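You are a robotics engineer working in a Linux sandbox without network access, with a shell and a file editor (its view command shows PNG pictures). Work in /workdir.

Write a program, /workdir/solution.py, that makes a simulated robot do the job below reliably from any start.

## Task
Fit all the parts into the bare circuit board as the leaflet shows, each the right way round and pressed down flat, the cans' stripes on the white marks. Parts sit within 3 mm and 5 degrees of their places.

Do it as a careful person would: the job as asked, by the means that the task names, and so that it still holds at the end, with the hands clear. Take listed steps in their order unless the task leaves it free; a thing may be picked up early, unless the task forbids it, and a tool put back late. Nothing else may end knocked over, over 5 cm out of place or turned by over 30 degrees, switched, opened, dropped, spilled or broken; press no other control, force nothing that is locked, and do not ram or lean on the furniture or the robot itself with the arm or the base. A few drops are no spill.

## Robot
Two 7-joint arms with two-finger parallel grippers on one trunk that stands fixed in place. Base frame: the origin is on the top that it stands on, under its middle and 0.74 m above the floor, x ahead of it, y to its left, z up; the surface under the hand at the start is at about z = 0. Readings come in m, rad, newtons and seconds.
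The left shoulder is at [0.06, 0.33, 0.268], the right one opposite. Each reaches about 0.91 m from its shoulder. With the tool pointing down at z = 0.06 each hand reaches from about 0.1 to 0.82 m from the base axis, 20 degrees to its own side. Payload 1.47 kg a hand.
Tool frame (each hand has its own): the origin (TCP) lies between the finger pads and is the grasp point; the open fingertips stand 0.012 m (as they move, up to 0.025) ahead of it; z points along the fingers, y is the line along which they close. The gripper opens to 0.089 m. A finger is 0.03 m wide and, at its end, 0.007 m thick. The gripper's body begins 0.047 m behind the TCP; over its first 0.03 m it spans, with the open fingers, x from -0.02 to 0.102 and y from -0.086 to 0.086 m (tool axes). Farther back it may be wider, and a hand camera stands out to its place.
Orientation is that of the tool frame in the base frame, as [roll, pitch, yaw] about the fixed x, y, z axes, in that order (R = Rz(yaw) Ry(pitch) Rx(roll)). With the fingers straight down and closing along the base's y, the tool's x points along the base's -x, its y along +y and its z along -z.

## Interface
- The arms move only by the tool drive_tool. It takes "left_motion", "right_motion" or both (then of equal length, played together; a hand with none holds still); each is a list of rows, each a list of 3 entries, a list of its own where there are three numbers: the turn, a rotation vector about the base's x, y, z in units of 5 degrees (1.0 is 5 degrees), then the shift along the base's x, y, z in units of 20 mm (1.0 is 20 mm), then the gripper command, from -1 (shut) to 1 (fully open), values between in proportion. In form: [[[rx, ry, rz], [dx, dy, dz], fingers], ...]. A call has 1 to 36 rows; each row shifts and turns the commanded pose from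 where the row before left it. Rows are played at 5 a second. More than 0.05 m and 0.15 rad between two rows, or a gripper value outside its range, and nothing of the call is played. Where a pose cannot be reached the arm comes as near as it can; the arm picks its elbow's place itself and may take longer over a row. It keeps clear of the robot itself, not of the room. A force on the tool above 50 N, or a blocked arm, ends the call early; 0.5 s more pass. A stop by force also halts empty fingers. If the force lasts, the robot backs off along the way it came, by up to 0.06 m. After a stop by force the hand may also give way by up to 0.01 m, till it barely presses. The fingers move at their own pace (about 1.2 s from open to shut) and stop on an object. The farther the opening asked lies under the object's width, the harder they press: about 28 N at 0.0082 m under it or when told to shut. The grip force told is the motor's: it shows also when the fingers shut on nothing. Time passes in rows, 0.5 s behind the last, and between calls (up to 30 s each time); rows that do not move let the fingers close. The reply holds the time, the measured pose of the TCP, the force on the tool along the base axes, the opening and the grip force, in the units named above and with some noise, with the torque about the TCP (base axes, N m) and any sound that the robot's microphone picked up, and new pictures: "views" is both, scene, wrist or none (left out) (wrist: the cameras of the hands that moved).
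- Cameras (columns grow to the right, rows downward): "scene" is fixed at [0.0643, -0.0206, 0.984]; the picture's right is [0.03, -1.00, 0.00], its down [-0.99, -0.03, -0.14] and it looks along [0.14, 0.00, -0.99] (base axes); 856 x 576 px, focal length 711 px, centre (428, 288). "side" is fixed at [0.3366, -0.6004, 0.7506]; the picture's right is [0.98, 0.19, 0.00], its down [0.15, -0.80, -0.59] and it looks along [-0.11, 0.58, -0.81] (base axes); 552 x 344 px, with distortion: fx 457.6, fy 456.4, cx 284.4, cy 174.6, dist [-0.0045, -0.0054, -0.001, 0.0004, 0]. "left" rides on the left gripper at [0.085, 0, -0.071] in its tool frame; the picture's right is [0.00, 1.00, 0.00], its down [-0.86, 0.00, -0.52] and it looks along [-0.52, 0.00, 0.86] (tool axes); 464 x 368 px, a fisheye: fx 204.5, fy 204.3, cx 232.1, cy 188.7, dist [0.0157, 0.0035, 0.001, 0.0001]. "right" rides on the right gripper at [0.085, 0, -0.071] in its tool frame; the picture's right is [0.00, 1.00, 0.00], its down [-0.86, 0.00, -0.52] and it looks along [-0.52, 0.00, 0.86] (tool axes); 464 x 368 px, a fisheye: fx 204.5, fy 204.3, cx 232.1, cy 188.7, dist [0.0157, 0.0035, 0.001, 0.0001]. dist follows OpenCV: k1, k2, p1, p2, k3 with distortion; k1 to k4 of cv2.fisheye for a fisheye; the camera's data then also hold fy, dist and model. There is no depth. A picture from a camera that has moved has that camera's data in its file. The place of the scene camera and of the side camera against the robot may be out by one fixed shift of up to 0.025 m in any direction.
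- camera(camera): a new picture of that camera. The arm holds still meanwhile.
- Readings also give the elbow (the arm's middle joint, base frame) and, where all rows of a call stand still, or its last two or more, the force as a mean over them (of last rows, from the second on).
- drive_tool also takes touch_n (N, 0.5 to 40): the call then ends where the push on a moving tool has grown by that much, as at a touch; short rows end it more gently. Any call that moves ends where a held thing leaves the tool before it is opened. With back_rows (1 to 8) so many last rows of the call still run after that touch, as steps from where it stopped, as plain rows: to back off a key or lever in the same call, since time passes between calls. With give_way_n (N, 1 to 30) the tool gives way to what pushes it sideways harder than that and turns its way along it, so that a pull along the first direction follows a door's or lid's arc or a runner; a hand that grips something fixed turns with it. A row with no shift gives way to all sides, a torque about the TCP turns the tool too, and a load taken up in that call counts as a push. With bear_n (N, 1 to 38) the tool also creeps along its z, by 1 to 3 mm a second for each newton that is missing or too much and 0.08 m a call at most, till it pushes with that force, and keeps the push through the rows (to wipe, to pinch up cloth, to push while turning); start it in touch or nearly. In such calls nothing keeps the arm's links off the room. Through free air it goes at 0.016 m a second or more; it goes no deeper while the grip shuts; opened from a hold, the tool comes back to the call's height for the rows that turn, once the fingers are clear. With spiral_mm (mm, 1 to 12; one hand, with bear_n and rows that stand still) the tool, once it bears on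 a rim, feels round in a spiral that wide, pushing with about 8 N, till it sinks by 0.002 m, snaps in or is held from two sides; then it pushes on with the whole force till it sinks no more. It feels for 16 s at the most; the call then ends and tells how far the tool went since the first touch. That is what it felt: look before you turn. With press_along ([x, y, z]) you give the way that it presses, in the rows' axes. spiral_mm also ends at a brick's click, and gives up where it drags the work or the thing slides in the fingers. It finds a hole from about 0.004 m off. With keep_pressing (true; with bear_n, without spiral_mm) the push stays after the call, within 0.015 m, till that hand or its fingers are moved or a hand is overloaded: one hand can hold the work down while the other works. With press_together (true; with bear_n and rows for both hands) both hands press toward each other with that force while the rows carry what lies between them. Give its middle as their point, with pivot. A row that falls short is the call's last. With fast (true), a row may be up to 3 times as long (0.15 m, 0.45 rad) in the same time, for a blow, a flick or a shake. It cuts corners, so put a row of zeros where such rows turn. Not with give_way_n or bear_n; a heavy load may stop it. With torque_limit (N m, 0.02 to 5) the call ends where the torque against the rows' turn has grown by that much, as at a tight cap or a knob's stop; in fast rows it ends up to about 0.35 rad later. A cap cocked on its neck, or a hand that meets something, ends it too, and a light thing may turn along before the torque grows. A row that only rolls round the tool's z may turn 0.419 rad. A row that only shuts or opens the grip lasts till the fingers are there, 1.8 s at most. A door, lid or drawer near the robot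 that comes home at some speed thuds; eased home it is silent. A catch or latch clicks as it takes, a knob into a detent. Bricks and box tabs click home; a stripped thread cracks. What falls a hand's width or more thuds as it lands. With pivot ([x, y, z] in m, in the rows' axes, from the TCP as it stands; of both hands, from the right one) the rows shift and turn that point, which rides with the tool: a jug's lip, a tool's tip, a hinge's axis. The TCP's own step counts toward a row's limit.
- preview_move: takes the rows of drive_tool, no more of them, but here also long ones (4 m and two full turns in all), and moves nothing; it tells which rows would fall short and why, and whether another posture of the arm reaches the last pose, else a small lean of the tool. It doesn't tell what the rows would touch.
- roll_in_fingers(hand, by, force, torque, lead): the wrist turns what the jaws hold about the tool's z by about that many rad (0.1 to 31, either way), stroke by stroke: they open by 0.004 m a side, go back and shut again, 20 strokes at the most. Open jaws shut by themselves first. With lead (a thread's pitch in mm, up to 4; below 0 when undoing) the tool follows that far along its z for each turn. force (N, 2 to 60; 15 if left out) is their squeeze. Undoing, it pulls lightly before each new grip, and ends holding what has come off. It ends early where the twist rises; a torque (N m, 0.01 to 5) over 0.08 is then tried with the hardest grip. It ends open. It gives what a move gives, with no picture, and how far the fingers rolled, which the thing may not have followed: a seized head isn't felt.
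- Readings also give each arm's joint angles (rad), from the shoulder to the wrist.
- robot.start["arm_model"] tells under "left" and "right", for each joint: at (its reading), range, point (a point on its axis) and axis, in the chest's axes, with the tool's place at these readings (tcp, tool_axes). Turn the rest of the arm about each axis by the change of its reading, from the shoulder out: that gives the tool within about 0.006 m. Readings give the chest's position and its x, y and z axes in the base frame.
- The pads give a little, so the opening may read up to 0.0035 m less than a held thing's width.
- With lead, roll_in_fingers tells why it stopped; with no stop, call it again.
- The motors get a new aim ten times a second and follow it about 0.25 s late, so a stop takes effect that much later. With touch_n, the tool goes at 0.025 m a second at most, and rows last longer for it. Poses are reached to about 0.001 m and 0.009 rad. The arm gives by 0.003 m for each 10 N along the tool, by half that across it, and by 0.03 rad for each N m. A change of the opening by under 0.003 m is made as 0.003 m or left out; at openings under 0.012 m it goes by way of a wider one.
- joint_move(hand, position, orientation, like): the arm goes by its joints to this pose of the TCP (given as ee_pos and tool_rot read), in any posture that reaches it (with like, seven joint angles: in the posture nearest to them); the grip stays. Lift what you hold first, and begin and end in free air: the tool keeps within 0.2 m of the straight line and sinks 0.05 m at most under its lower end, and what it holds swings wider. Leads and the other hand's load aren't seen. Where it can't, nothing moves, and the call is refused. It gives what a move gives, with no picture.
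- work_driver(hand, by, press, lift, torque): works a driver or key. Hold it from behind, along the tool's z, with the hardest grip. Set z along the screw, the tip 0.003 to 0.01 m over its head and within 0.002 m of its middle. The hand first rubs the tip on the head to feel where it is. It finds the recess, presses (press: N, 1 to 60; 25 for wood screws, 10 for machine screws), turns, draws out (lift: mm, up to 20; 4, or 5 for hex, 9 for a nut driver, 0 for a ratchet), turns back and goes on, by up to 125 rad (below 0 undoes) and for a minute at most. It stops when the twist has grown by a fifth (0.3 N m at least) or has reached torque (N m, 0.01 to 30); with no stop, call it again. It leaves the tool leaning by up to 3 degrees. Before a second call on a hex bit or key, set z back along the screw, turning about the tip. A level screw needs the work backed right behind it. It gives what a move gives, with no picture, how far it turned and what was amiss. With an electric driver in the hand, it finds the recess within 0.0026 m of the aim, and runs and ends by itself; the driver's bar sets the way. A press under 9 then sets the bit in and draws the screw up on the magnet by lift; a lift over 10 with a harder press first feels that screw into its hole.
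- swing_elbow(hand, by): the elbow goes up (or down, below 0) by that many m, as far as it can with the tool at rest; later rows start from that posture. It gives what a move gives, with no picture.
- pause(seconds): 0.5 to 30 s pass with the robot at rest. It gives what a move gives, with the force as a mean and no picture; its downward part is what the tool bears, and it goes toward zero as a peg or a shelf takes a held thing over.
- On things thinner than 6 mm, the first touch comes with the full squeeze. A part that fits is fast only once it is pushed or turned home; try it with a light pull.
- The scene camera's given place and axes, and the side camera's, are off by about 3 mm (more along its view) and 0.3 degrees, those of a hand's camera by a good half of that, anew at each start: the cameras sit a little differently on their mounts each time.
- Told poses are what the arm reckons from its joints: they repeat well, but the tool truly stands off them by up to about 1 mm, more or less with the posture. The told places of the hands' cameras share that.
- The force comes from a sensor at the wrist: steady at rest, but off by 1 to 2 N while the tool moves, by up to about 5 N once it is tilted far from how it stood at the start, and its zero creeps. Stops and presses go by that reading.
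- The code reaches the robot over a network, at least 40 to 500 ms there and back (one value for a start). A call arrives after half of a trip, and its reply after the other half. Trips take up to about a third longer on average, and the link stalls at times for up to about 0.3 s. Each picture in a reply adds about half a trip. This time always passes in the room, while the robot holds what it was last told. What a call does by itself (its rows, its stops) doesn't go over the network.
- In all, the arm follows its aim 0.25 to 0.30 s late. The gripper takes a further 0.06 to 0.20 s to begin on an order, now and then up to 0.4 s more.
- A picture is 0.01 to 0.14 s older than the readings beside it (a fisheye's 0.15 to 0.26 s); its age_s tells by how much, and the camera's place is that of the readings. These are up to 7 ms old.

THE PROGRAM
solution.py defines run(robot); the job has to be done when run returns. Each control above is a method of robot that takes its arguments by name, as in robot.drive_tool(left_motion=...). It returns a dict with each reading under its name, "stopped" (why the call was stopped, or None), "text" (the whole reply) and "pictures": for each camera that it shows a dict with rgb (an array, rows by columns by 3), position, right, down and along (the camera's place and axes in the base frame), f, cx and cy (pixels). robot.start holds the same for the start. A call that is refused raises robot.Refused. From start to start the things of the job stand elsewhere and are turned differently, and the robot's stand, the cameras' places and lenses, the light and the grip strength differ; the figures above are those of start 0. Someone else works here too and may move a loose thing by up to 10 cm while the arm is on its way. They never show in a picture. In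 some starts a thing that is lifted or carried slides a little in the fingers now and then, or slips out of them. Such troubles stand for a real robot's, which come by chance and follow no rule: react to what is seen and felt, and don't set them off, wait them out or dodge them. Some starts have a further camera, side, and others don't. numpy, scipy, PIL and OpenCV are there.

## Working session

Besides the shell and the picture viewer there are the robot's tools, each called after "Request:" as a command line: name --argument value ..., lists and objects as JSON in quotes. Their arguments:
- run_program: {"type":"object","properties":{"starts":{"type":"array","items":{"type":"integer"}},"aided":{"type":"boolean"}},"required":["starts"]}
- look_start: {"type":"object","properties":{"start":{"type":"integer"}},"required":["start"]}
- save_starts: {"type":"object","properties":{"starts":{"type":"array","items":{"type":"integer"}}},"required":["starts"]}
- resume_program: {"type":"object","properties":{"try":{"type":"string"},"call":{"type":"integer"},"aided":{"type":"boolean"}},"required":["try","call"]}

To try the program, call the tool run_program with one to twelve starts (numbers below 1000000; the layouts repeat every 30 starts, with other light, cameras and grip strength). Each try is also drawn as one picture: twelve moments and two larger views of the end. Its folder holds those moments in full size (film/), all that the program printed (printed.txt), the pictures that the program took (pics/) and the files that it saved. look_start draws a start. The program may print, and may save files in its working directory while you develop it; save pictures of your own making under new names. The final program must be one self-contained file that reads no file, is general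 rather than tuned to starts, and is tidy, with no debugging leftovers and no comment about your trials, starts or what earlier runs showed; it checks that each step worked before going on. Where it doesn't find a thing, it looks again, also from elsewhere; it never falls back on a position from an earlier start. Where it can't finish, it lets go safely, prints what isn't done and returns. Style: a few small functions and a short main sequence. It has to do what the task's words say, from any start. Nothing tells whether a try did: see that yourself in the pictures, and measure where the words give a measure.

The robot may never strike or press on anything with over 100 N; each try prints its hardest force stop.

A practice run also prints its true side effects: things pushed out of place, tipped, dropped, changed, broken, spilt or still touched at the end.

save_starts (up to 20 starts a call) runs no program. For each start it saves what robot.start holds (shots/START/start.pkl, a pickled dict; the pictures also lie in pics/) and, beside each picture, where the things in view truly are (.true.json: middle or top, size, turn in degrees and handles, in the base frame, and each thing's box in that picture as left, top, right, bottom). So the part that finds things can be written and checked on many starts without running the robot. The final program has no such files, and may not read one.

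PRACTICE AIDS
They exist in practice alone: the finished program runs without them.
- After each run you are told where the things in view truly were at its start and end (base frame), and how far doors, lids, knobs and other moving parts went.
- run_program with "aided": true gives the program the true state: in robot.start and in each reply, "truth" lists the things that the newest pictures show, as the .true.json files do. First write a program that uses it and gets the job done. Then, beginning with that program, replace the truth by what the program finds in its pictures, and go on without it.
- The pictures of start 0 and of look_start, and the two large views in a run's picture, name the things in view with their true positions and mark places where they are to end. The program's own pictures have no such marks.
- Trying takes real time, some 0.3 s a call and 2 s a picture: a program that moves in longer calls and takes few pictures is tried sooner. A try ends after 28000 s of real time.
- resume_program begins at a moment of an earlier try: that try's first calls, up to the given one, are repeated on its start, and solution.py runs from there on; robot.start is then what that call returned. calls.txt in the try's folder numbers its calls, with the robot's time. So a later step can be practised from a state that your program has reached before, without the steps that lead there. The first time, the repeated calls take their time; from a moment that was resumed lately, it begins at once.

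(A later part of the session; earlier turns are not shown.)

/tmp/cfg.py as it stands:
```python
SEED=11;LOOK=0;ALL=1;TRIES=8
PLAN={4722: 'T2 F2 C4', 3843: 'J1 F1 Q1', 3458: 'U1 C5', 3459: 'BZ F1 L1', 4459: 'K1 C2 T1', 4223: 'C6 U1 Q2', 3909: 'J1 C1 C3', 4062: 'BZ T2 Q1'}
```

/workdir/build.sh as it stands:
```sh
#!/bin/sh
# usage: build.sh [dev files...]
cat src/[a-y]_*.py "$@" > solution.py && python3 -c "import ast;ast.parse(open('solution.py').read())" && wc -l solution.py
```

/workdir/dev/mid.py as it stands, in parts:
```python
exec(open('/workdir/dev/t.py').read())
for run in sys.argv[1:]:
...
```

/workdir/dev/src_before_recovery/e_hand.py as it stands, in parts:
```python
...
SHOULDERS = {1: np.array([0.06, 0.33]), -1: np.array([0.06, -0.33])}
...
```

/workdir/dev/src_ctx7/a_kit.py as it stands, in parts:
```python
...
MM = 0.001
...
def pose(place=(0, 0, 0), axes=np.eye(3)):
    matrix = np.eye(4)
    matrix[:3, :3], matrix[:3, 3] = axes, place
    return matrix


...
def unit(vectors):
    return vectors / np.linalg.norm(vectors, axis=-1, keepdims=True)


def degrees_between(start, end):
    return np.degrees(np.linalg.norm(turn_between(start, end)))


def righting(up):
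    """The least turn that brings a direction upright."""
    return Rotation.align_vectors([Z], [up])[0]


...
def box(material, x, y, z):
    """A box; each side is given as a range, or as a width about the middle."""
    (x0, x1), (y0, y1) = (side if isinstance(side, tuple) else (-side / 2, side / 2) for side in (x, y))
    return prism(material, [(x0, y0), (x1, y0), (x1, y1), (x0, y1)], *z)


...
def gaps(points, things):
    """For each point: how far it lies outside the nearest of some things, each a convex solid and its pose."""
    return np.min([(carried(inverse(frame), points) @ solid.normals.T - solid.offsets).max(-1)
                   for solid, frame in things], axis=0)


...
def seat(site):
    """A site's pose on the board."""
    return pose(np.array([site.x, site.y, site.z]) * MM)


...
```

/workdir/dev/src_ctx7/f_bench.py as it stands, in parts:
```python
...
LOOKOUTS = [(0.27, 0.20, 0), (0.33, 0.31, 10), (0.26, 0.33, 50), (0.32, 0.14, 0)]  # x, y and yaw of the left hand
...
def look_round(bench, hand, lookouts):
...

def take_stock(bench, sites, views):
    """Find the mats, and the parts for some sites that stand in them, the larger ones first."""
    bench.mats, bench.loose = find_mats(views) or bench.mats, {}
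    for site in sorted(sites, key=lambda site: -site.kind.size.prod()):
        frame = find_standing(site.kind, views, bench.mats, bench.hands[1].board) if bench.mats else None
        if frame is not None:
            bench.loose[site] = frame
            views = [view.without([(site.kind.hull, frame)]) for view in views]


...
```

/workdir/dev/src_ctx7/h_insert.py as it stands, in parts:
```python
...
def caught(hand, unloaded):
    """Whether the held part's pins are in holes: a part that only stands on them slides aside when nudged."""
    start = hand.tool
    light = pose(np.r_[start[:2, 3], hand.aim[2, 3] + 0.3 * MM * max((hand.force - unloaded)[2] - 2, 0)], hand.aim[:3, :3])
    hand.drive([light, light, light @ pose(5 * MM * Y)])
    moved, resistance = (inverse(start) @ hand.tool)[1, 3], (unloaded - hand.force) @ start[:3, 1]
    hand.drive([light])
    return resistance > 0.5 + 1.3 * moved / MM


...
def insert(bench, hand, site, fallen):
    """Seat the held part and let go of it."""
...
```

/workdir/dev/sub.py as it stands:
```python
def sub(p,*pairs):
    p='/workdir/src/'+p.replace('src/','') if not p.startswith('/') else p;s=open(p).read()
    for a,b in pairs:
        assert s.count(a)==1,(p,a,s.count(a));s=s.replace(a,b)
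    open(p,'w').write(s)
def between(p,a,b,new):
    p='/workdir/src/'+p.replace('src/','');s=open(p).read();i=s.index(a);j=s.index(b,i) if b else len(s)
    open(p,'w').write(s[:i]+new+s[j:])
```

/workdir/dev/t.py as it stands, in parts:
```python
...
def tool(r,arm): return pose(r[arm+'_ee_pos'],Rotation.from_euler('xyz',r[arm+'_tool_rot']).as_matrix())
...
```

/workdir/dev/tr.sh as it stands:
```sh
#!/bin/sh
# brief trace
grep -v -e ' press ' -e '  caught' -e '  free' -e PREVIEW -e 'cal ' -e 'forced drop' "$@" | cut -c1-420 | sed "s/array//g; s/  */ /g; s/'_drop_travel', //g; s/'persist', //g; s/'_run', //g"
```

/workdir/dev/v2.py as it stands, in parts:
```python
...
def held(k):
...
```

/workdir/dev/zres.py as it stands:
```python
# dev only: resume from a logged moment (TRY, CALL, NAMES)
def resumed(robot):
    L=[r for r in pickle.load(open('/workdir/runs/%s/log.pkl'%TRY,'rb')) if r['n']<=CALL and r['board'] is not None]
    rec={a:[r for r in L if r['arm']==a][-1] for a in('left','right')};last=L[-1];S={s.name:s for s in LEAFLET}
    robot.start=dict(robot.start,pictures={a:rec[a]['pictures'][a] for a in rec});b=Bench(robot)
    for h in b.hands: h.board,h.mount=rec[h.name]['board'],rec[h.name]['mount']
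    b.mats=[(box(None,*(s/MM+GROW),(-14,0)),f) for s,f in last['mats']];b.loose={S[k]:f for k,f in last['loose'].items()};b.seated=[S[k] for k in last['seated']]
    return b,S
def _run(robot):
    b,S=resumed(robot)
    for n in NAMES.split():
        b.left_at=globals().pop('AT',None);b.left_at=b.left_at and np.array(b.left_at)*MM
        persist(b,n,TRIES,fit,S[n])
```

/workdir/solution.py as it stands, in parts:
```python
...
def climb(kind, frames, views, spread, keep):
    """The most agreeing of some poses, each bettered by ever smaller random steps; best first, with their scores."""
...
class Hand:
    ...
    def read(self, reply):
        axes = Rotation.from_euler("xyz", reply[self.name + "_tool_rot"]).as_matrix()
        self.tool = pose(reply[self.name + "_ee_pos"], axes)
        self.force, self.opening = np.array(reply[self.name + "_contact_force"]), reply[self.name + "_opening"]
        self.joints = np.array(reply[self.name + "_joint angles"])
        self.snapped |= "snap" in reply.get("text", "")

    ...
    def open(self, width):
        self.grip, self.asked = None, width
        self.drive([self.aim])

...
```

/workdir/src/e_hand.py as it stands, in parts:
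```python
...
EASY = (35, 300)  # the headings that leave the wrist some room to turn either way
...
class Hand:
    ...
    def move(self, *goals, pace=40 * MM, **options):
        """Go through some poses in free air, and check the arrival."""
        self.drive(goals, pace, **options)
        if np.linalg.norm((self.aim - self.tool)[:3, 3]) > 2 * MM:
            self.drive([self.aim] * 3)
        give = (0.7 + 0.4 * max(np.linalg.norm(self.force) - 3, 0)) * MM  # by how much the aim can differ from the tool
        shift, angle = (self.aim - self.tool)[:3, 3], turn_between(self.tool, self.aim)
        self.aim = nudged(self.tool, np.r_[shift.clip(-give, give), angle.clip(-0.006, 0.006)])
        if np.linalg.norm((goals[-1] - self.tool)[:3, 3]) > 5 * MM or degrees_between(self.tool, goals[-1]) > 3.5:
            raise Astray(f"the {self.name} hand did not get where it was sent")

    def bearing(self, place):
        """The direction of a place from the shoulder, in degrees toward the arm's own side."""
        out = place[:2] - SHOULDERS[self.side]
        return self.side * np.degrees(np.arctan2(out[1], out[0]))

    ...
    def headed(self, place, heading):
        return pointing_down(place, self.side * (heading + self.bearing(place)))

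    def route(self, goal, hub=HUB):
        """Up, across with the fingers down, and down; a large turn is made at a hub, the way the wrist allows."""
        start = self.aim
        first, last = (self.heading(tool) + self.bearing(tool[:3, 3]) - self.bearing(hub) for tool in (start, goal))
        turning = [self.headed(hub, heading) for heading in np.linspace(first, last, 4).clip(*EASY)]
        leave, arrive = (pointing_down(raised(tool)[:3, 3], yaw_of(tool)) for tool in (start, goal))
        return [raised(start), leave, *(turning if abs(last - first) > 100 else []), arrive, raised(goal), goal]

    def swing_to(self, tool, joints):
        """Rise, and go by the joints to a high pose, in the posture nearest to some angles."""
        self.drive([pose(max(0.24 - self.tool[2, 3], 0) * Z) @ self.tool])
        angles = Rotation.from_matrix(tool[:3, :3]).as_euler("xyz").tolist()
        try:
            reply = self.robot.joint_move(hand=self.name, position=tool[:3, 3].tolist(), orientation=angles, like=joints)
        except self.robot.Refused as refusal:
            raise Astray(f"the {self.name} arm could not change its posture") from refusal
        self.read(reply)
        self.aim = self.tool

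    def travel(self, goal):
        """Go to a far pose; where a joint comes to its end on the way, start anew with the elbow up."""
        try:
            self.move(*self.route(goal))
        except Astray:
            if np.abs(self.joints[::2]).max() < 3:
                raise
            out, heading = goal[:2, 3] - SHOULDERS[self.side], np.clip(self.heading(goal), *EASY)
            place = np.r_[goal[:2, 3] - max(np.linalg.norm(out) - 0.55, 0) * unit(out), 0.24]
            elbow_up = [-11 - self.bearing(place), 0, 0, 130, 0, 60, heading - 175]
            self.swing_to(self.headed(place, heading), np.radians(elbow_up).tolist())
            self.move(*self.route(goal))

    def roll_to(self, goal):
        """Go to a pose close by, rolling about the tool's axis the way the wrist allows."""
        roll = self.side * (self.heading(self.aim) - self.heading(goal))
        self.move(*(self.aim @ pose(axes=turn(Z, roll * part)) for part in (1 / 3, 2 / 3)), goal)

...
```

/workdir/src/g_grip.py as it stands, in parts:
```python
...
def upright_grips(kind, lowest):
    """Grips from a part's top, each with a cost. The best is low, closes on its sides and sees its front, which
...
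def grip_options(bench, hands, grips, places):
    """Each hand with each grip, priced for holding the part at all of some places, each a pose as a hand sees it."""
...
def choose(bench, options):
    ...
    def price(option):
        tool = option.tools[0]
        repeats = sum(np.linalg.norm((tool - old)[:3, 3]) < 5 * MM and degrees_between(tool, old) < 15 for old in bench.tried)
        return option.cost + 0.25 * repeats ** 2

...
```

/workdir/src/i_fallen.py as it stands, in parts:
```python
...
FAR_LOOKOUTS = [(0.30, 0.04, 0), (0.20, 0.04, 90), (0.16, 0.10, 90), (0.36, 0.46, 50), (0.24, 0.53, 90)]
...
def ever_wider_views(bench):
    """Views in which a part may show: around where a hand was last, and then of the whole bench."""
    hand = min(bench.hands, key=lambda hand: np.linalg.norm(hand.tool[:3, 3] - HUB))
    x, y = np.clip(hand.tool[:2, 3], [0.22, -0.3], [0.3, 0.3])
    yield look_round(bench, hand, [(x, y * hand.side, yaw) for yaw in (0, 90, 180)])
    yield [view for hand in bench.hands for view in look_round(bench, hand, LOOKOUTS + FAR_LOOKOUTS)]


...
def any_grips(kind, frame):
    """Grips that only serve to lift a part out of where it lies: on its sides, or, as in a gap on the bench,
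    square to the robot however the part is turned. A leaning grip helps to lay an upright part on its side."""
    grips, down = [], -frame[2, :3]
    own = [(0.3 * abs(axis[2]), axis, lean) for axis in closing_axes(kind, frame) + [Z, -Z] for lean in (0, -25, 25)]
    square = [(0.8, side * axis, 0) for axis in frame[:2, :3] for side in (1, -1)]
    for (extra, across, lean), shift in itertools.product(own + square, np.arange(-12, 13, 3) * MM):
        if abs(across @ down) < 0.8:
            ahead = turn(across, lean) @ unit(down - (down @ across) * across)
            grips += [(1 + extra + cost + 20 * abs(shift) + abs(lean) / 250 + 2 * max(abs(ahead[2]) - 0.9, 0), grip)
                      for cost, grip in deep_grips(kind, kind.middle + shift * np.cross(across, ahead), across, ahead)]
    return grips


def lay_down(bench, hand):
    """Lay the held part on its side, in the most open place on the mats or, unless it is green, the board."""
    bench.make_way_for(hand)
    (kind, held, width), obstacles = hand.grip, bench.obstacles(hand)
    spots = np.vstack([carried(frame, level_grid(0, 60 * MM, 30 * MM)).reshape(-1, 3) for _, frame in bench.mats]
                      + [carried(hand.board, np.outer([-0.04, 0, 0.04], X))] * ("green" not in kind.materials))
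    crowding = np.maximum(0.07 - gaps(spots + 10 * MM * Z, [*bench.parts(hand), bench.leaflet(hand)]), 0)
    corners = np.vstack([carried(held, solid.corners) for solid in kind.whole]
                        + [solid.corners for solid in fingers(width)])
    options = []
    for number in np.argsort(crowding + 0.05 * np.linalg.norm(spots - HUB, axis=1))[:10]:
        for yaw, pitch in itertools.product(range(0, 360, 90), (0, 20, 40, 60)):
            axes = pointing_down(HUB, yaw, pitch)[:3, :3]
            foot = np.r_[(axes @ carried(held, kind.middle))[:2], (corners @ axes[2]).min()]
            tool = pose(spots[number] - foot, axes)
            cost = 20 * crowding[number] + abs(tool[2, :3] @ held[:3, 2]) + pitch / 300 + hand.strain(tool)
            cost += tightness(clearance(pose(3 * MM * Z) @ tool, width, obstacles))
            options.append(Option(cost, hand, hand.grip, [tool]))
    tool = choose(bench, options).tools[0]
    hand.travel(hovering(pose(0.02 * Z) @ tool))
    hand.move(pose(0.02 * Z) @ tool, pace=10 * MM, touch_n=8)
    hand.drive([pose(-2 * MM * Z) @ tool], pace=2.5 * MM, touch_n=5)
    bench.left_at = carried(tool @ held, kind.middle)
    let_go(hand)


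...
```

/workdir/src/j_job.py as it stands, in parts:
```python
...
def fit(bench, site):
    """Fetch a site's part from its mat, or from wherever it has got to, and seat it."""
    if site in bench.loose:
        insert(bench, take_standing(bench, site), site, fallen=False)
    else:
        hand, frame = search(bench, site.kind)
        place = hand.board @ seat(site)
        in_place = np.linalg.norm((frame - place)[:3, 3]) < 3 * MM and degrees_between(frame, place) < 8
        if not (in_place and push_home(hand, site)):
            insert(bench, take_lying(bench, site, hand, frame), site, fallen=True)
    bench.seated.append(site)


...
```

Request:
resume_program --try "039_start1" --call 506 --aided true

```text
start 1: the program ran to its end; ended at 1062 s after 31 calls; force stops 1, the hardest at 50 N; side effects: none; picture: runs/040_start1/film.png
truly, at the start (base frame, m): round buzzer middle [0.198, 0.163, 0.016], turned -90.0 degrees; blue relay middle [0.198, -0.223, 0.019], turned -90.0 degrees; green terminal connector middle [0.198, 0.287, 0.02], turned -90.0 degrees; small transformer middle [0.198, 0.225, 0.02], turned -90.0 degrees; red film capacitor middle [0.198, -0.285, 0.021], turned -90.0 degrees; red film capacitor middle [0.198, -0.347, 0.021], turned -90.0 degrees; orange blade fuse middle [0.26, 0.287, 0.017], turned -90.0 degrees; orange blade fuse middle [0.26, 0.225, 0.017], turned -90.0 degrees; black can capacitor middle [0.322, 0.287, 0.024], turned -90.0 degrees; black can capacitor middle [0.322, 0.225, 0.024], turned -90.0 degrees; black can capacitor middle [0.26, 0.163, 0.024], turned -90.0 degrees; green control card middle [0.259, -0.223, 0.025], turned -90.0 degrees; heat sink middle [0.323, -0.232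, 0.03], turned -90.0 degrees; heat sink middle [0.323, -0.338, 0.03], turned -90.0 degrees; copper ring inductor middle [0.26, -0.291, 0.03], turned -90.0 degrees; brown can capacitor middle [0.26, -0.347, 0.031], turned -90.0 degrees
truly, at the end (base frame, m): round buzzer middle [0.217, -0.004, 0.022], turned -90.0 degrees; blue relay middle [0.207, -0.112, 0.025], turned -90.0 degrees; green terminal connector middle [0.207, 0.054, 0.026], turned -90.0 degrees; small transformer middle [0.207, 0.022, 0.026], turned -90.0 degrees; red film capacitor middle [0.226, -0.076, 0.027], turned -90.0 degrees; red film capacitor middle [0.203, -0.076, 0.027], turned -90.0 degrees; orange blade fuse middle [0.192, 0.105, 0.002], turned 15.0 degrees; orange blade fuse middle [0.279, 0.054, 0.031], turned -90.0 degrees; black can capacitor middle [0.322, 0.287, 0.024], turned -90.0 degrees; black can capacitor middle [0.322, 0.225, 0.024], turned -90.0 degrees; black can capacitor middle [0.26, 0.163, 0.024], turned -90.0 degrees; green control card middle [0.259, -0.223, 0.025], turned -90.0 degrees; heat sink middle [0.323, -0.232, 0.03], turned -90.0 degrees; heat sink middle [0.323, -0.338, 0.03], turned -90.0 degrees; copper ring inductor middle [0.26, -0.291, 0.03], turned -90.0 degrees; brown can capacitor middle [0.26, -0.347, 0.031], turned -90.0 degrees
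[0.25 0.12 0.24] 168.05250194639123 [ 3.04 -0.9  -1.41  1.87 -0.88  1.51  0.42]
[0.2, 0.2, 0.24] 255 it found no way there; nothing 
[0.2, 0.2, 0.24] 175 it found no way there; nothing 
[0.2, 0.2, 0.24] 100 it found no way there; nothing 
[0.2, 0.2, 0.32] 255 it found no way there; nothing 
[0.2, 0.2, 0.32] 175 it found no way there; nothing 
[0.2, 0.2, 0.32] 100 it found no way there; nothing 
[0.25, 0.12, 0.24] 255 [ 1.08  0.05  0.1   1.94 -0.01  1.14  1.31] back [ 3.02 -0.84 -1.43  1.88 -0.84  1.47  0.39]
[0.25, 0.12, 0.24] 175 [ 1.12  0.05  0.05  1.95  0.    1.14 -0.09] back [ 3.02 -0.84 -1.43  1.87 -0.83  1.47  0.39]
[0.25, 0.12, 0.24] 100 [ 1.22  0.05 -0.05  1.94  0.01  1.14 -1.4 ] back [ 3.02 -0.84 -1.43  1.88 -0.84  1.47  0.39]
[0.27, 0, 0.24] 255 [ 0.99 -0.27  0.01  2.29  0.01  1.13  1.31] back [ 3.02 -0.84 -1.43  1.87 -0.83  1.47  0.39]
[0.27, 0, 0.24] 175 [ 1.04 -0.27 -0.03  2.28 -0.01  1.13 -0.08] back [ 3.02 -0.84 -1.43  1.87 -0.84  1.47  0.39]
[0.27, 0, 0.24] 100 [ 0.98 -0.27  0.02  2.29  0.01  1.13 -1.4 ] back [ 1.27 -0.28 -0.2   2.15 -0.06  1.26 -1.19]
[0.27, 0, 0.32] 255 [ 0.97 -0.3   0.03  2.08  0.01  1.35  1.3 ] back [ 3.02 -0.84 -1.44  1.87 -0.84  1.47  0.39]
[0.27, 0, 0.32] 175 [ 0.92 -0.3   0.08  2.08  0.02  1.36 -0.1 ] back [ 3.02 -0.84 -1.43  1.87 -0.84  1.47  0.39]
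[0.27, 0, 0.32] 100 [ 1.   -0.29 -0.    2.08  0.    1.36 -1.4 ] back [ 3.02 -0.84 -1.44  1.87 -0.83  1.47  0.39]
[0.33, -0.2, 0.3] 255 [ 0.42 -0.62  0.02  2.38  0.01  1.38  1.29] back [ 3.02 -0.83 -1.44  1.87 -0.83  1.47  0.39]
[0.33, -0.2, 0.3] 175 [ 0.47 -0.62 -0.02  2.39 -0.01  1.37 -0.08] back [ 3.02 -0.84 -1.44  1.87 -0.83  1.47  0.39]
[0.33, -0.2, 0.3] 100 [ 0.47 -0.62 -0.02  2.39 -0.01  1.38 -1.39] back [ 3.02 -0.84 -1.43  1.88 -0.84  1.47  0.39]
```

```bash
cd /workdir && cat > /tmp/e.py <<'E'
import sys;sys.path.insert(0,'/workdir/dev')
from sub import *
between('e_hand.py','    def travel(self, goal):','    def roll_to(','''    def raise_elbow(self, goal):
        """Take a posture with the elbow up, as far toward a goal as the arm finds a way."""
        out, heading = goal[:2, 3] - SHOULDERS[self.side], np.clip(self.heading(goal), *EASY)
        for reach in (0.55, 0.49, 0.4):
            place = np.r_[goal[:2, 3] - max(np.linalg.norm(out) - reach, 0) * unit(out), 0.24]
            joints = np.radians([-11 - self.bearing(place), 0, 0, 130, 0, 60, heading - 175])
            with contextlib.suppress(Astray):
                self.swing_to(self.headed(place, heading), joints.tolist())
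                return

    def travel(self, goal):
        """Go to a far pose; where a joint comes to its end on the way, start anew with the elbow up."""
        try:
            self.move(*self.route(goal))
        except Astray:
            if np.abs(self.joints[::2]).max() < 3:
                raise
            self.raise_elbow(goal)
            self.move(*self.route(goal))

''')
sub('i_fallen.py',
 ("2 * max(abs(ahead[2]) - 0.9, 0)","8 * max(abs(ahead[2]) - 0.9, 0)"),
 ("+ abs(tool[2, :3] @ held[:3, 2]) +","+ 2 * abs(tool[2, :3] @ held[:3, 2]) +"))
E
python3 /tmp/e.py; awk '$2>238 && $2<246' runs/039_start13/calls.txt; echo "TRY='039_start13';CALL=122;NAMES='BZ';AT=[138,8,5];GROW=0;TRIES=5" > /tmp/cfg.py; ./build.sh dev/z0.py /tmp/cfg.py dev/zres.py
```

```text
126 238.2 s drive_tool
127 241.0 s drive_tool
128 241.5 s preview_move
1664 solution.py
```

```bash
cd /workdir && echo "TRY='039_start13';CALL=127;NAMES='BZ';AT=[138,8,5];GROW=0;TRIES=6" > /tmp/cfg.py; cat >> /tmp/cfg.py <<'E'
E
sed -i "s/    for n in NAMES.split():/    for n in NAMES.split():\n        b.loose.pop(S[n],0)/" dev/zres.py; ./build.sh dev/z0.py /tmp/cfg.py dev/zres.py
```

```text
1665 solution.py
```

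Request:
resume_program --try "039_start13" --call 127 --aided true

```text
start 13: the program ran to its end; ended at 1002 s after 373 calls; force stops 1, the hardest at 50 N; side effects: none; picture: runs/041_start13/film.png
truly, at the start (base frame, m): round buzzer middle [0.198, 0.163, 0.016], turned -90.0 degrees; blue relay middle [0.198, -0.223, 0.019], turned -90.0 degrees; green terminal connector middle [0.198, 0.287, 0.02], turned -90.0 degrees; small transformer middle [0.198, 0.225, 0.02], turned -90.0 degrees; red film capacitor middle [0.198, -0.285, 0.021], turned -90.0 degrees; red film capacitor middle [0.198, -0.347, 0.021], turned -90.0 degrees; orange blade fuse middle [0.26, 0.287, 0.017], turned -90.0 degrees; orange blade fuse middle [0.26, 0.225, 0.017], turned -90.0 degrees; black can capacitor middle [0.322, 0.287, 0.024], turned -90.0 degrees; black can capacitor middle [0.322, 0.225, 0.024], turned -90.0 degrees; black can capacitor middle [0.26, 0.163, 0.024], turned -90.0 degrees; green control card middle [0.259, -0.223, 0.025], turned -90.0 degrees; heat sink middle [0.323, -0.232, 0.03], turned -90.0 degrees; heat sink middle [0.323, -0.338, 0.03], turned -90.0 degrees; copper ring inductor middle [0.26, -0.291, 0.03], turned -90.0 degrees; brown can capacitor middle [0.26, -0.347, 0.031], turned -90.0 degrees
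truly, at the end (base frame, m): round buzzer middle [0.217, -0.004, 0.023], turned -90.0 degrees; blue relay middle [0.207, -0.112, 0.025], turned -90.0 degrees; green terminal connector middle [0.198, 0.287, 0.02], turned -90.0 degrees; small transformer middle [0.198, 0.225, 0.02], turned -90.0 degrees; red film capacitor middle [0.198, -0.285, 0.021], turned -90.0 degrees; red film capacitor middle [0.198, -0.347, 0.021], turned -90.0 degrees; orange blade fuse middle [0.26, 0.287, 0.017], turned -90.0 degrees; orange blade fuse middle [0.26, 0.225, 0.017], turned -90.0 degrees; black can capacitor middle [0.322, 0.287, 0.024], turned -90.0 degrees; black can capacitor middle [0.322, 0.225, 0.024], turned -90.0 degrees; black can capacitor middle [0.26, 0.163, 0.024], turned -90.0 degrees; green control card middle [0.259, -0.223, 0.025], turned -90.0 degrees; heat sink middle [0.323, -0.232, 0.03], turned -90.0 degrees; heat sink middle [0.323, -0.338, 0.03], turned -90.0 degrees; copper ring inductor middle [0.26, -0.291, 0.03], turned -90.0 degrees; brown can capacitor middle [0.26, -0.347, 0.031], turned -90.0 degrees
BZ: the part has to be laid in the open first
BZ: the part has to be laid in the open first
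BZ: the part was not heard to go home
tilts 2 {}
BZ:15top cpu 112
```

```bash
cd /workdir && dev/tr.sh runs/041_start13/trace.txt | grep -v STOPPED | cut -c1-220
```

```text
[ 0] ===== BZ call 0
[ 288] lying 6 1.54 (([137.8, 7.6, 4.3]), 'z', ([ 0., 0., -100.]), 'x', ([-35.1, 93.6, -0. ])) [('round buzzer', -86.0, 180, [138.0, 8.0, 8.0])]
[ 288] choose left [(1.56, 'l', 277, 12, '*'), (1.56, 'r', 237, 12), (1.58, 'r', 236, 12)] 1.56
[ 323] closed 12.0 11.5 [-0.2 0. 0.3] [0.8 0.1 0.4] 
[ 325] TROUBLE the part has to be laid in the open first [] ['fit', 'take_lying']
[ 325] choose left [(1.81, 'l', 62, 12, '*'), (1.81, 'l', 151, 12), (1.81, 'l', 238, 12)] 1.81
[ 348] laid [232.2 10.7 130.9]
[ 395] lying 6 1.47 (([248. , 9.4, 25.3]), 'z', ([ 0., 0., -100.]), 'x', ([-51.1, -85.9, -0. ])) [('round buzzer', 74.0, 180, [248.0, 10.0, 28.0])]
[ 395] choose right [(1.56, 'r', 272, 12, '*'), (1.56, 'r', 92, 12), (1.56, 'r', 272, 12)] 1.56
[ 436] closed 12.0 11.5 [-0.7 0. 0.9] [-0.2 0.4 0.4] 
[ 437] TROUBLE the part has to be laid in the open first [] ['fit', 'take_lying']
[ 437] choose right [(0.37, 'r', 245, 12), (0.37, 'r', 242, 12), (0.52, 'r', 330, 12)] 0.98
[ 457] laid [168.7 8.9 110.9]
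[ 458] TROUBLE the right hand did not get where it was sent [('[-161.1 559.1 -189.2][ 44.8 -20.9 -123.4]', ([ 330., -550., 300.]), 11, ([ 1.1, -0.1, 0.5, 2.6, -0.9, 0.9, 2.3]), ["right hand out of reach, approached as fa
[ 506] lying 6 1.52 (([239.6, 10.6, 26.9]), 'z', ([100. , 2.6, 0. ]), 'x', ([ 2.5, -99.1, 13.1])) [('round buzzer', 87.0, 90, [237.0, 12.0, 26.0])]
[ 506] choose right [(0.33, 'r', 63, 12, '*'), (0.34, 'l', 64, 12), (0.48, 'r', 63, 12)] 0.33
[ 552] closed 11.9 12.1 [-0.6 0. -0.4] [-0.3 0.3 0.4] 
[ 592] held [1.8 0.5 1.1][-3. -1.6 -9. ] [('round buzzer', 165.0, 45, [281.0, 25.0, 164.0])]
[ 605] closed 12.0 12.1 [ 0.2 0. -0. ] [1.1 1. 0.3] 
[ 825] TROUBLE the part was not heard to go home [] ['fit', 'insert']
[ 850] spots [[216.0, -5.0, 30.0]]
[ 897] lying 6 1.46 (([216.2, -4.5, 30.6]), 'z', ([ 0., -0., 100.]), 'x', ([-33.2, 94.3, 0. ])) [('round buzzer', 122.0, 6, [216.0, -5.0, 28.0])]
[ 897] choose left [(0.01, 'l', 84, 12, '*'), (0.02, 'r', 45, 12), (0.05, 'l', 84, 12)] 0.01
[ 940] closed 12.0 11.5 [0. 0. 0.2] [ 0.4 0.1 -0.4] 
```

```bash
cd /workdir; ./build.sh; awk 'length>120{print FILENAME":"FNR": "$0}' src/*.py; python3 - <<'E'
import ast,collections
t=ast.parse(open('/workdir/solution.py').read())
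used=collections.Counter([n.id for n in ast.walk(t) if isinstance(n,ast.Name) and isinstance(n.ctx,ast.Load)]+[n.attr for n in ast.walk(t) if isinstance(n,ast.Attribute) and isinstance(n.ctx,ast.Load)])
for n in ast.walk(t):
    if isinstance(n,(ast.FunctionDef,ast.ClassDef)) and not used[n.name]: print('unused',n.name)
    if isinstance(n,ast.Name) and isinstance(n.ctx,ast.Store) and not used[n.id] and n.id!='_': print('unused var',n.id,n.lineno)
    if isinstance(n,ast.Attribute) and isinstance(n.ctx,ast.Store) and not used[n.attr]: print('unused attr',n.attr)
    if isinstance(n,ast.alias) and not used[n.asname or n.name]: print('unused import',n.name)
    if isinstance(n,ast.FunctionDef):
        loc={m.id for m in ast.walk(n) if isinstance(m,ast.Name) and isinstance(m.ctx,ast.Load)}
        for a in n.args.args:
            if a.arg not in loc and a.arg!='self': print('unused arg',n.name,a.arg)
        for m in ast.walk(n):
            if isinstance(m,ast.Name) and isinstance(m.ctx,ast.Store) and m.id not in loc and m.id!='_': print('unused local',n.name,m.id)
print(sorted(((n.end_lineno-n.lineno+1,n.name) for n in ast.walk(t) if isinstance(n,ast.FunctionDef)),reverse=True)[:10], sum(isinstance(n,ast.FunctionDef) for n in ast.walk(t)))
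E
```

```text
1569 solution.py
src/a_kit.py:184:             if gaps(self.middle - height * up, [(shell, pose())]) < 0.4 * MM and all(up @ old < 0.95 for old, _ in rests):
src/d_find.py:49:     climbs = [climb(kind, guesses[:9], views, (2, 2, 0, 0, 0, 0), 3), climb(kind, guesses, views, (2, 2, 0, 0, 0, 8), 6)]
src/e_hand.py:132:             reply = self.robot.joint_move(hand=self.name, position=tool[:3, 3].tolist(), orientation=angles, like=joints)
src/g_grip.py:6: WRIST = [box(None, (-20, 110), 172, (-100, -47)), box(None, (-50, 110), 172, (-200, -100)), box(None, 200, 200, (-370, -200))]
src/g_grip.py:64:         repeats = sum(np.linalg.norm((tool - old)[:3, 3]) < 5 * MM and degrees_between(tool, old) < 15 for old in bench.tried)
src/g_grip.py:110:         take_stock(bench, list(bench.loose), [view for hand in bench.hands for view in look_round(bench, hand, LOOKOUTS)])
src/h_insert.py:26:     light = pose(np.r_[start[:2, 3], hand.aim[2, 3] + 0.3 * MM * max((hand.force - unloaded)[2] - 2, 0)], hand.aim[:3, :3])
src/i_fallen.py:172:         _, _, grip, tools = min(grip_options(bench, [taker], upright_grips(kind, tip), places), key=lambda way: way.cost)
unused run
unused __init__
unused __init__
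unused __init__
unused __init__
[(27, 'hand_over'), (24, 'lay_down'), (24, 'catches'), (21, 'fit_board'), (17, 'take_standing'), (17, 'calibrate'), (16, 'pin_marks'), (16, 'persist'), (16, 'likeness'), (16, 'find_lying')] 151
```

```bash
cd /workdir && cat > /tmp/e.py <<'E'
import sys;sys.path.insert(0,'/workdir/dev')
from sub import *
sub('a_kit.py',
("""            if gaps(self.middle - height * up, [(shell, pose())]) < 0.4 * MM and all(up @ old < 0.95 for old, _ in rests):
""","""            stable = gaps(self.middle - height * up, [(shell, pose())]) < 0.4 * MM
            if stable and all(up @ old < 0.95 for old, _ in rests):
"""))
sub('d_find.py',
("""    climbs = [climb(kind, guesses[:9], views, (2, 2, 0, 0, 0, 0), 3), climb(kind, guesses, views, (2, 2, 0, 0, 0, 8), 6)]
""","""    climbs = [climb(kind, guesses[:9], views, (2, 2, 0, 0, 0, 0), 3),
              climb(kind, guesses, views, (2, 2, 0, 0, 0, 8), 6)]
"""))
sub('e_hand.py',
("""        angles = Rotation.from_matrix(tool[:3, :3]).as_euler("xyz").tolist()
""","""        place, angles = tool[:3, 3].tolist(), Rotation.from_matrix(tool[:3, :3]).as_euler("xyz").tolist()
"""),("position=tool[:3, 3].tolist(), orientation","position=place, orientation"))
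sub('f_bench.py',
('''def take_stock(bench, sites, views):''','''def look_all_over(bench, lookouts):
    return [view for hand in bench.hands for view in look_round(bench, hand, lookouts)]


def take_stock(bench, sites, views):'''))
sub('g_grip.py',
("""WRIST = [box(None, (-20, 110), 172, (-100, -47)), box(None, (-50, 110), 172, (-200, -100)), box(None, 200, 200, (-370, -200))]
""","""WRIST = [box(None, (-20, 110), 172, (-100, -47)), box(None, (-50, 110), 172, (-200, -100)),
         box(None, 200, 200, (-370, -200))]
"""),
("""        repeats = sum(np.linalg.norm((tool - old)[:3, 3]) < 5 * MM and degrees_between(tool, old) < 15 for old in bench.tried)
        return option.cost + 0.25 * repeats ** 2
""","""        repeats = sum(is_near(tool, old, 5 * MM, 15) for old in bench.tried)
        return option.cost + 0.25 * repeats ** 2
"""),
("""        tool = option.tools[0]
        repeats = sum(is_near(tool, old,""","""        repeats = sum(is_near(option.tools[0], old,"""),
("[view for hand in bench.hands for view in look_round(bench, hand, LOOKOUTS)])","look_all_over(bench, LOOKOUTS))"))
sub('a_kit.py',
('''def righting(up):''','''def is_near(frame, other, distance, degrees):
    return np.linalg.norm((frame - other)[:3, 3]) < distance and degrees_between(frame, other) < degrees


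def righting(up):'''))
sub('e_hand.py',
("if np.linalg.norm((goals[-1] - self.tool)[:3, 3]) > 5 * MM or degrees_between(self.tool, goals[-1]) > 3.5:","if not is_near(self.tool, goals[-1], 5 * MM, 3.5):"))
sub('j_job.py',
("""        place = hand.board @ seat(site)
        in_place = np.linalg.norm((frame - place)[:3, 3]) < 3 * MM and degrees_between(frame, place) < 8
""","""        in_place = is_near(frame, hand.board @ seat(site), 3 * MM, 8)
"""))
sub('h_insert.py',
("""    start = hand.tool
    light = pose(np.r_[start[:2, 3], hand.aim[2, 3] + 0.3 * MM * max((hand.force - unloaded)[2] - 2, 0)], hand.aim[:3, :3])
""","""    start, relief = hand.tool, 0.3 * MM * max((hand.force - unloaded)[2] - 2, 0)
    light = pose(np.r_[start[:2, 3], hand.aim[2, 3] + relief], hand.aim[:3, :3])
"""))
sub('i_fallen.py',
("""        _, _, grip, tools = min(grip_options(bench, [taker], upright_grips(kind, tip), places), key=lambda way: way.cost)
""","""        options = grip_options(bench, [taker], upright_grips(kind, tip), places)
        _, _, grip, tools = min(options, key=lambda option: option.cost)
"""),
("yield [view for hand in bench.hands for view in look_round(bench, hand, LOOKOUTS + FAR_LOOKOUTS)]","yield look_all_over(bench, LOOKOUTS + FAR_LOOKOUTS)"))
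E
python3 /tmp/e.py && ./build.sh && awk 'length>120{print FILENAME":"FNR}' src/*.py; grep -n "def choose" -A14 solution.py; python3 -c "
import solution;print('ok')"; rm -rf __pycache__; grep -n "open(\|pickle\|truth" solution.py | grep -v "\.open(\|def open"; md5sum solution.py
```

```text
1579 solution.py
1112:def choose(bench, options):
1113-    """The cheapest of some options that its hand can reach; one like those tried before costs more."""
1114-    def price(option):
1115-        repeats = sum(is_near(option.tools[0], old, 5 * MM, 15) for old in bench.tried)
1116-        return option.cost + 0.25 * repeats ** 2
1117-
1118-    for option in sorted(options, key=price)[:24]:
1119-        if option.cost < 4:
1120-            bench.make_way_for(option.hand)
1121-            if all(map(option.hand.can_reach, option.tools)):
1122-                bench.tried.append(option.tools[0])
1123-                return option
1124-    raise Trouble("no grip is in reach")
1125-
1126-
ok
34d59ff286540b54e5eeff4e8edf50e7  solution.py
```

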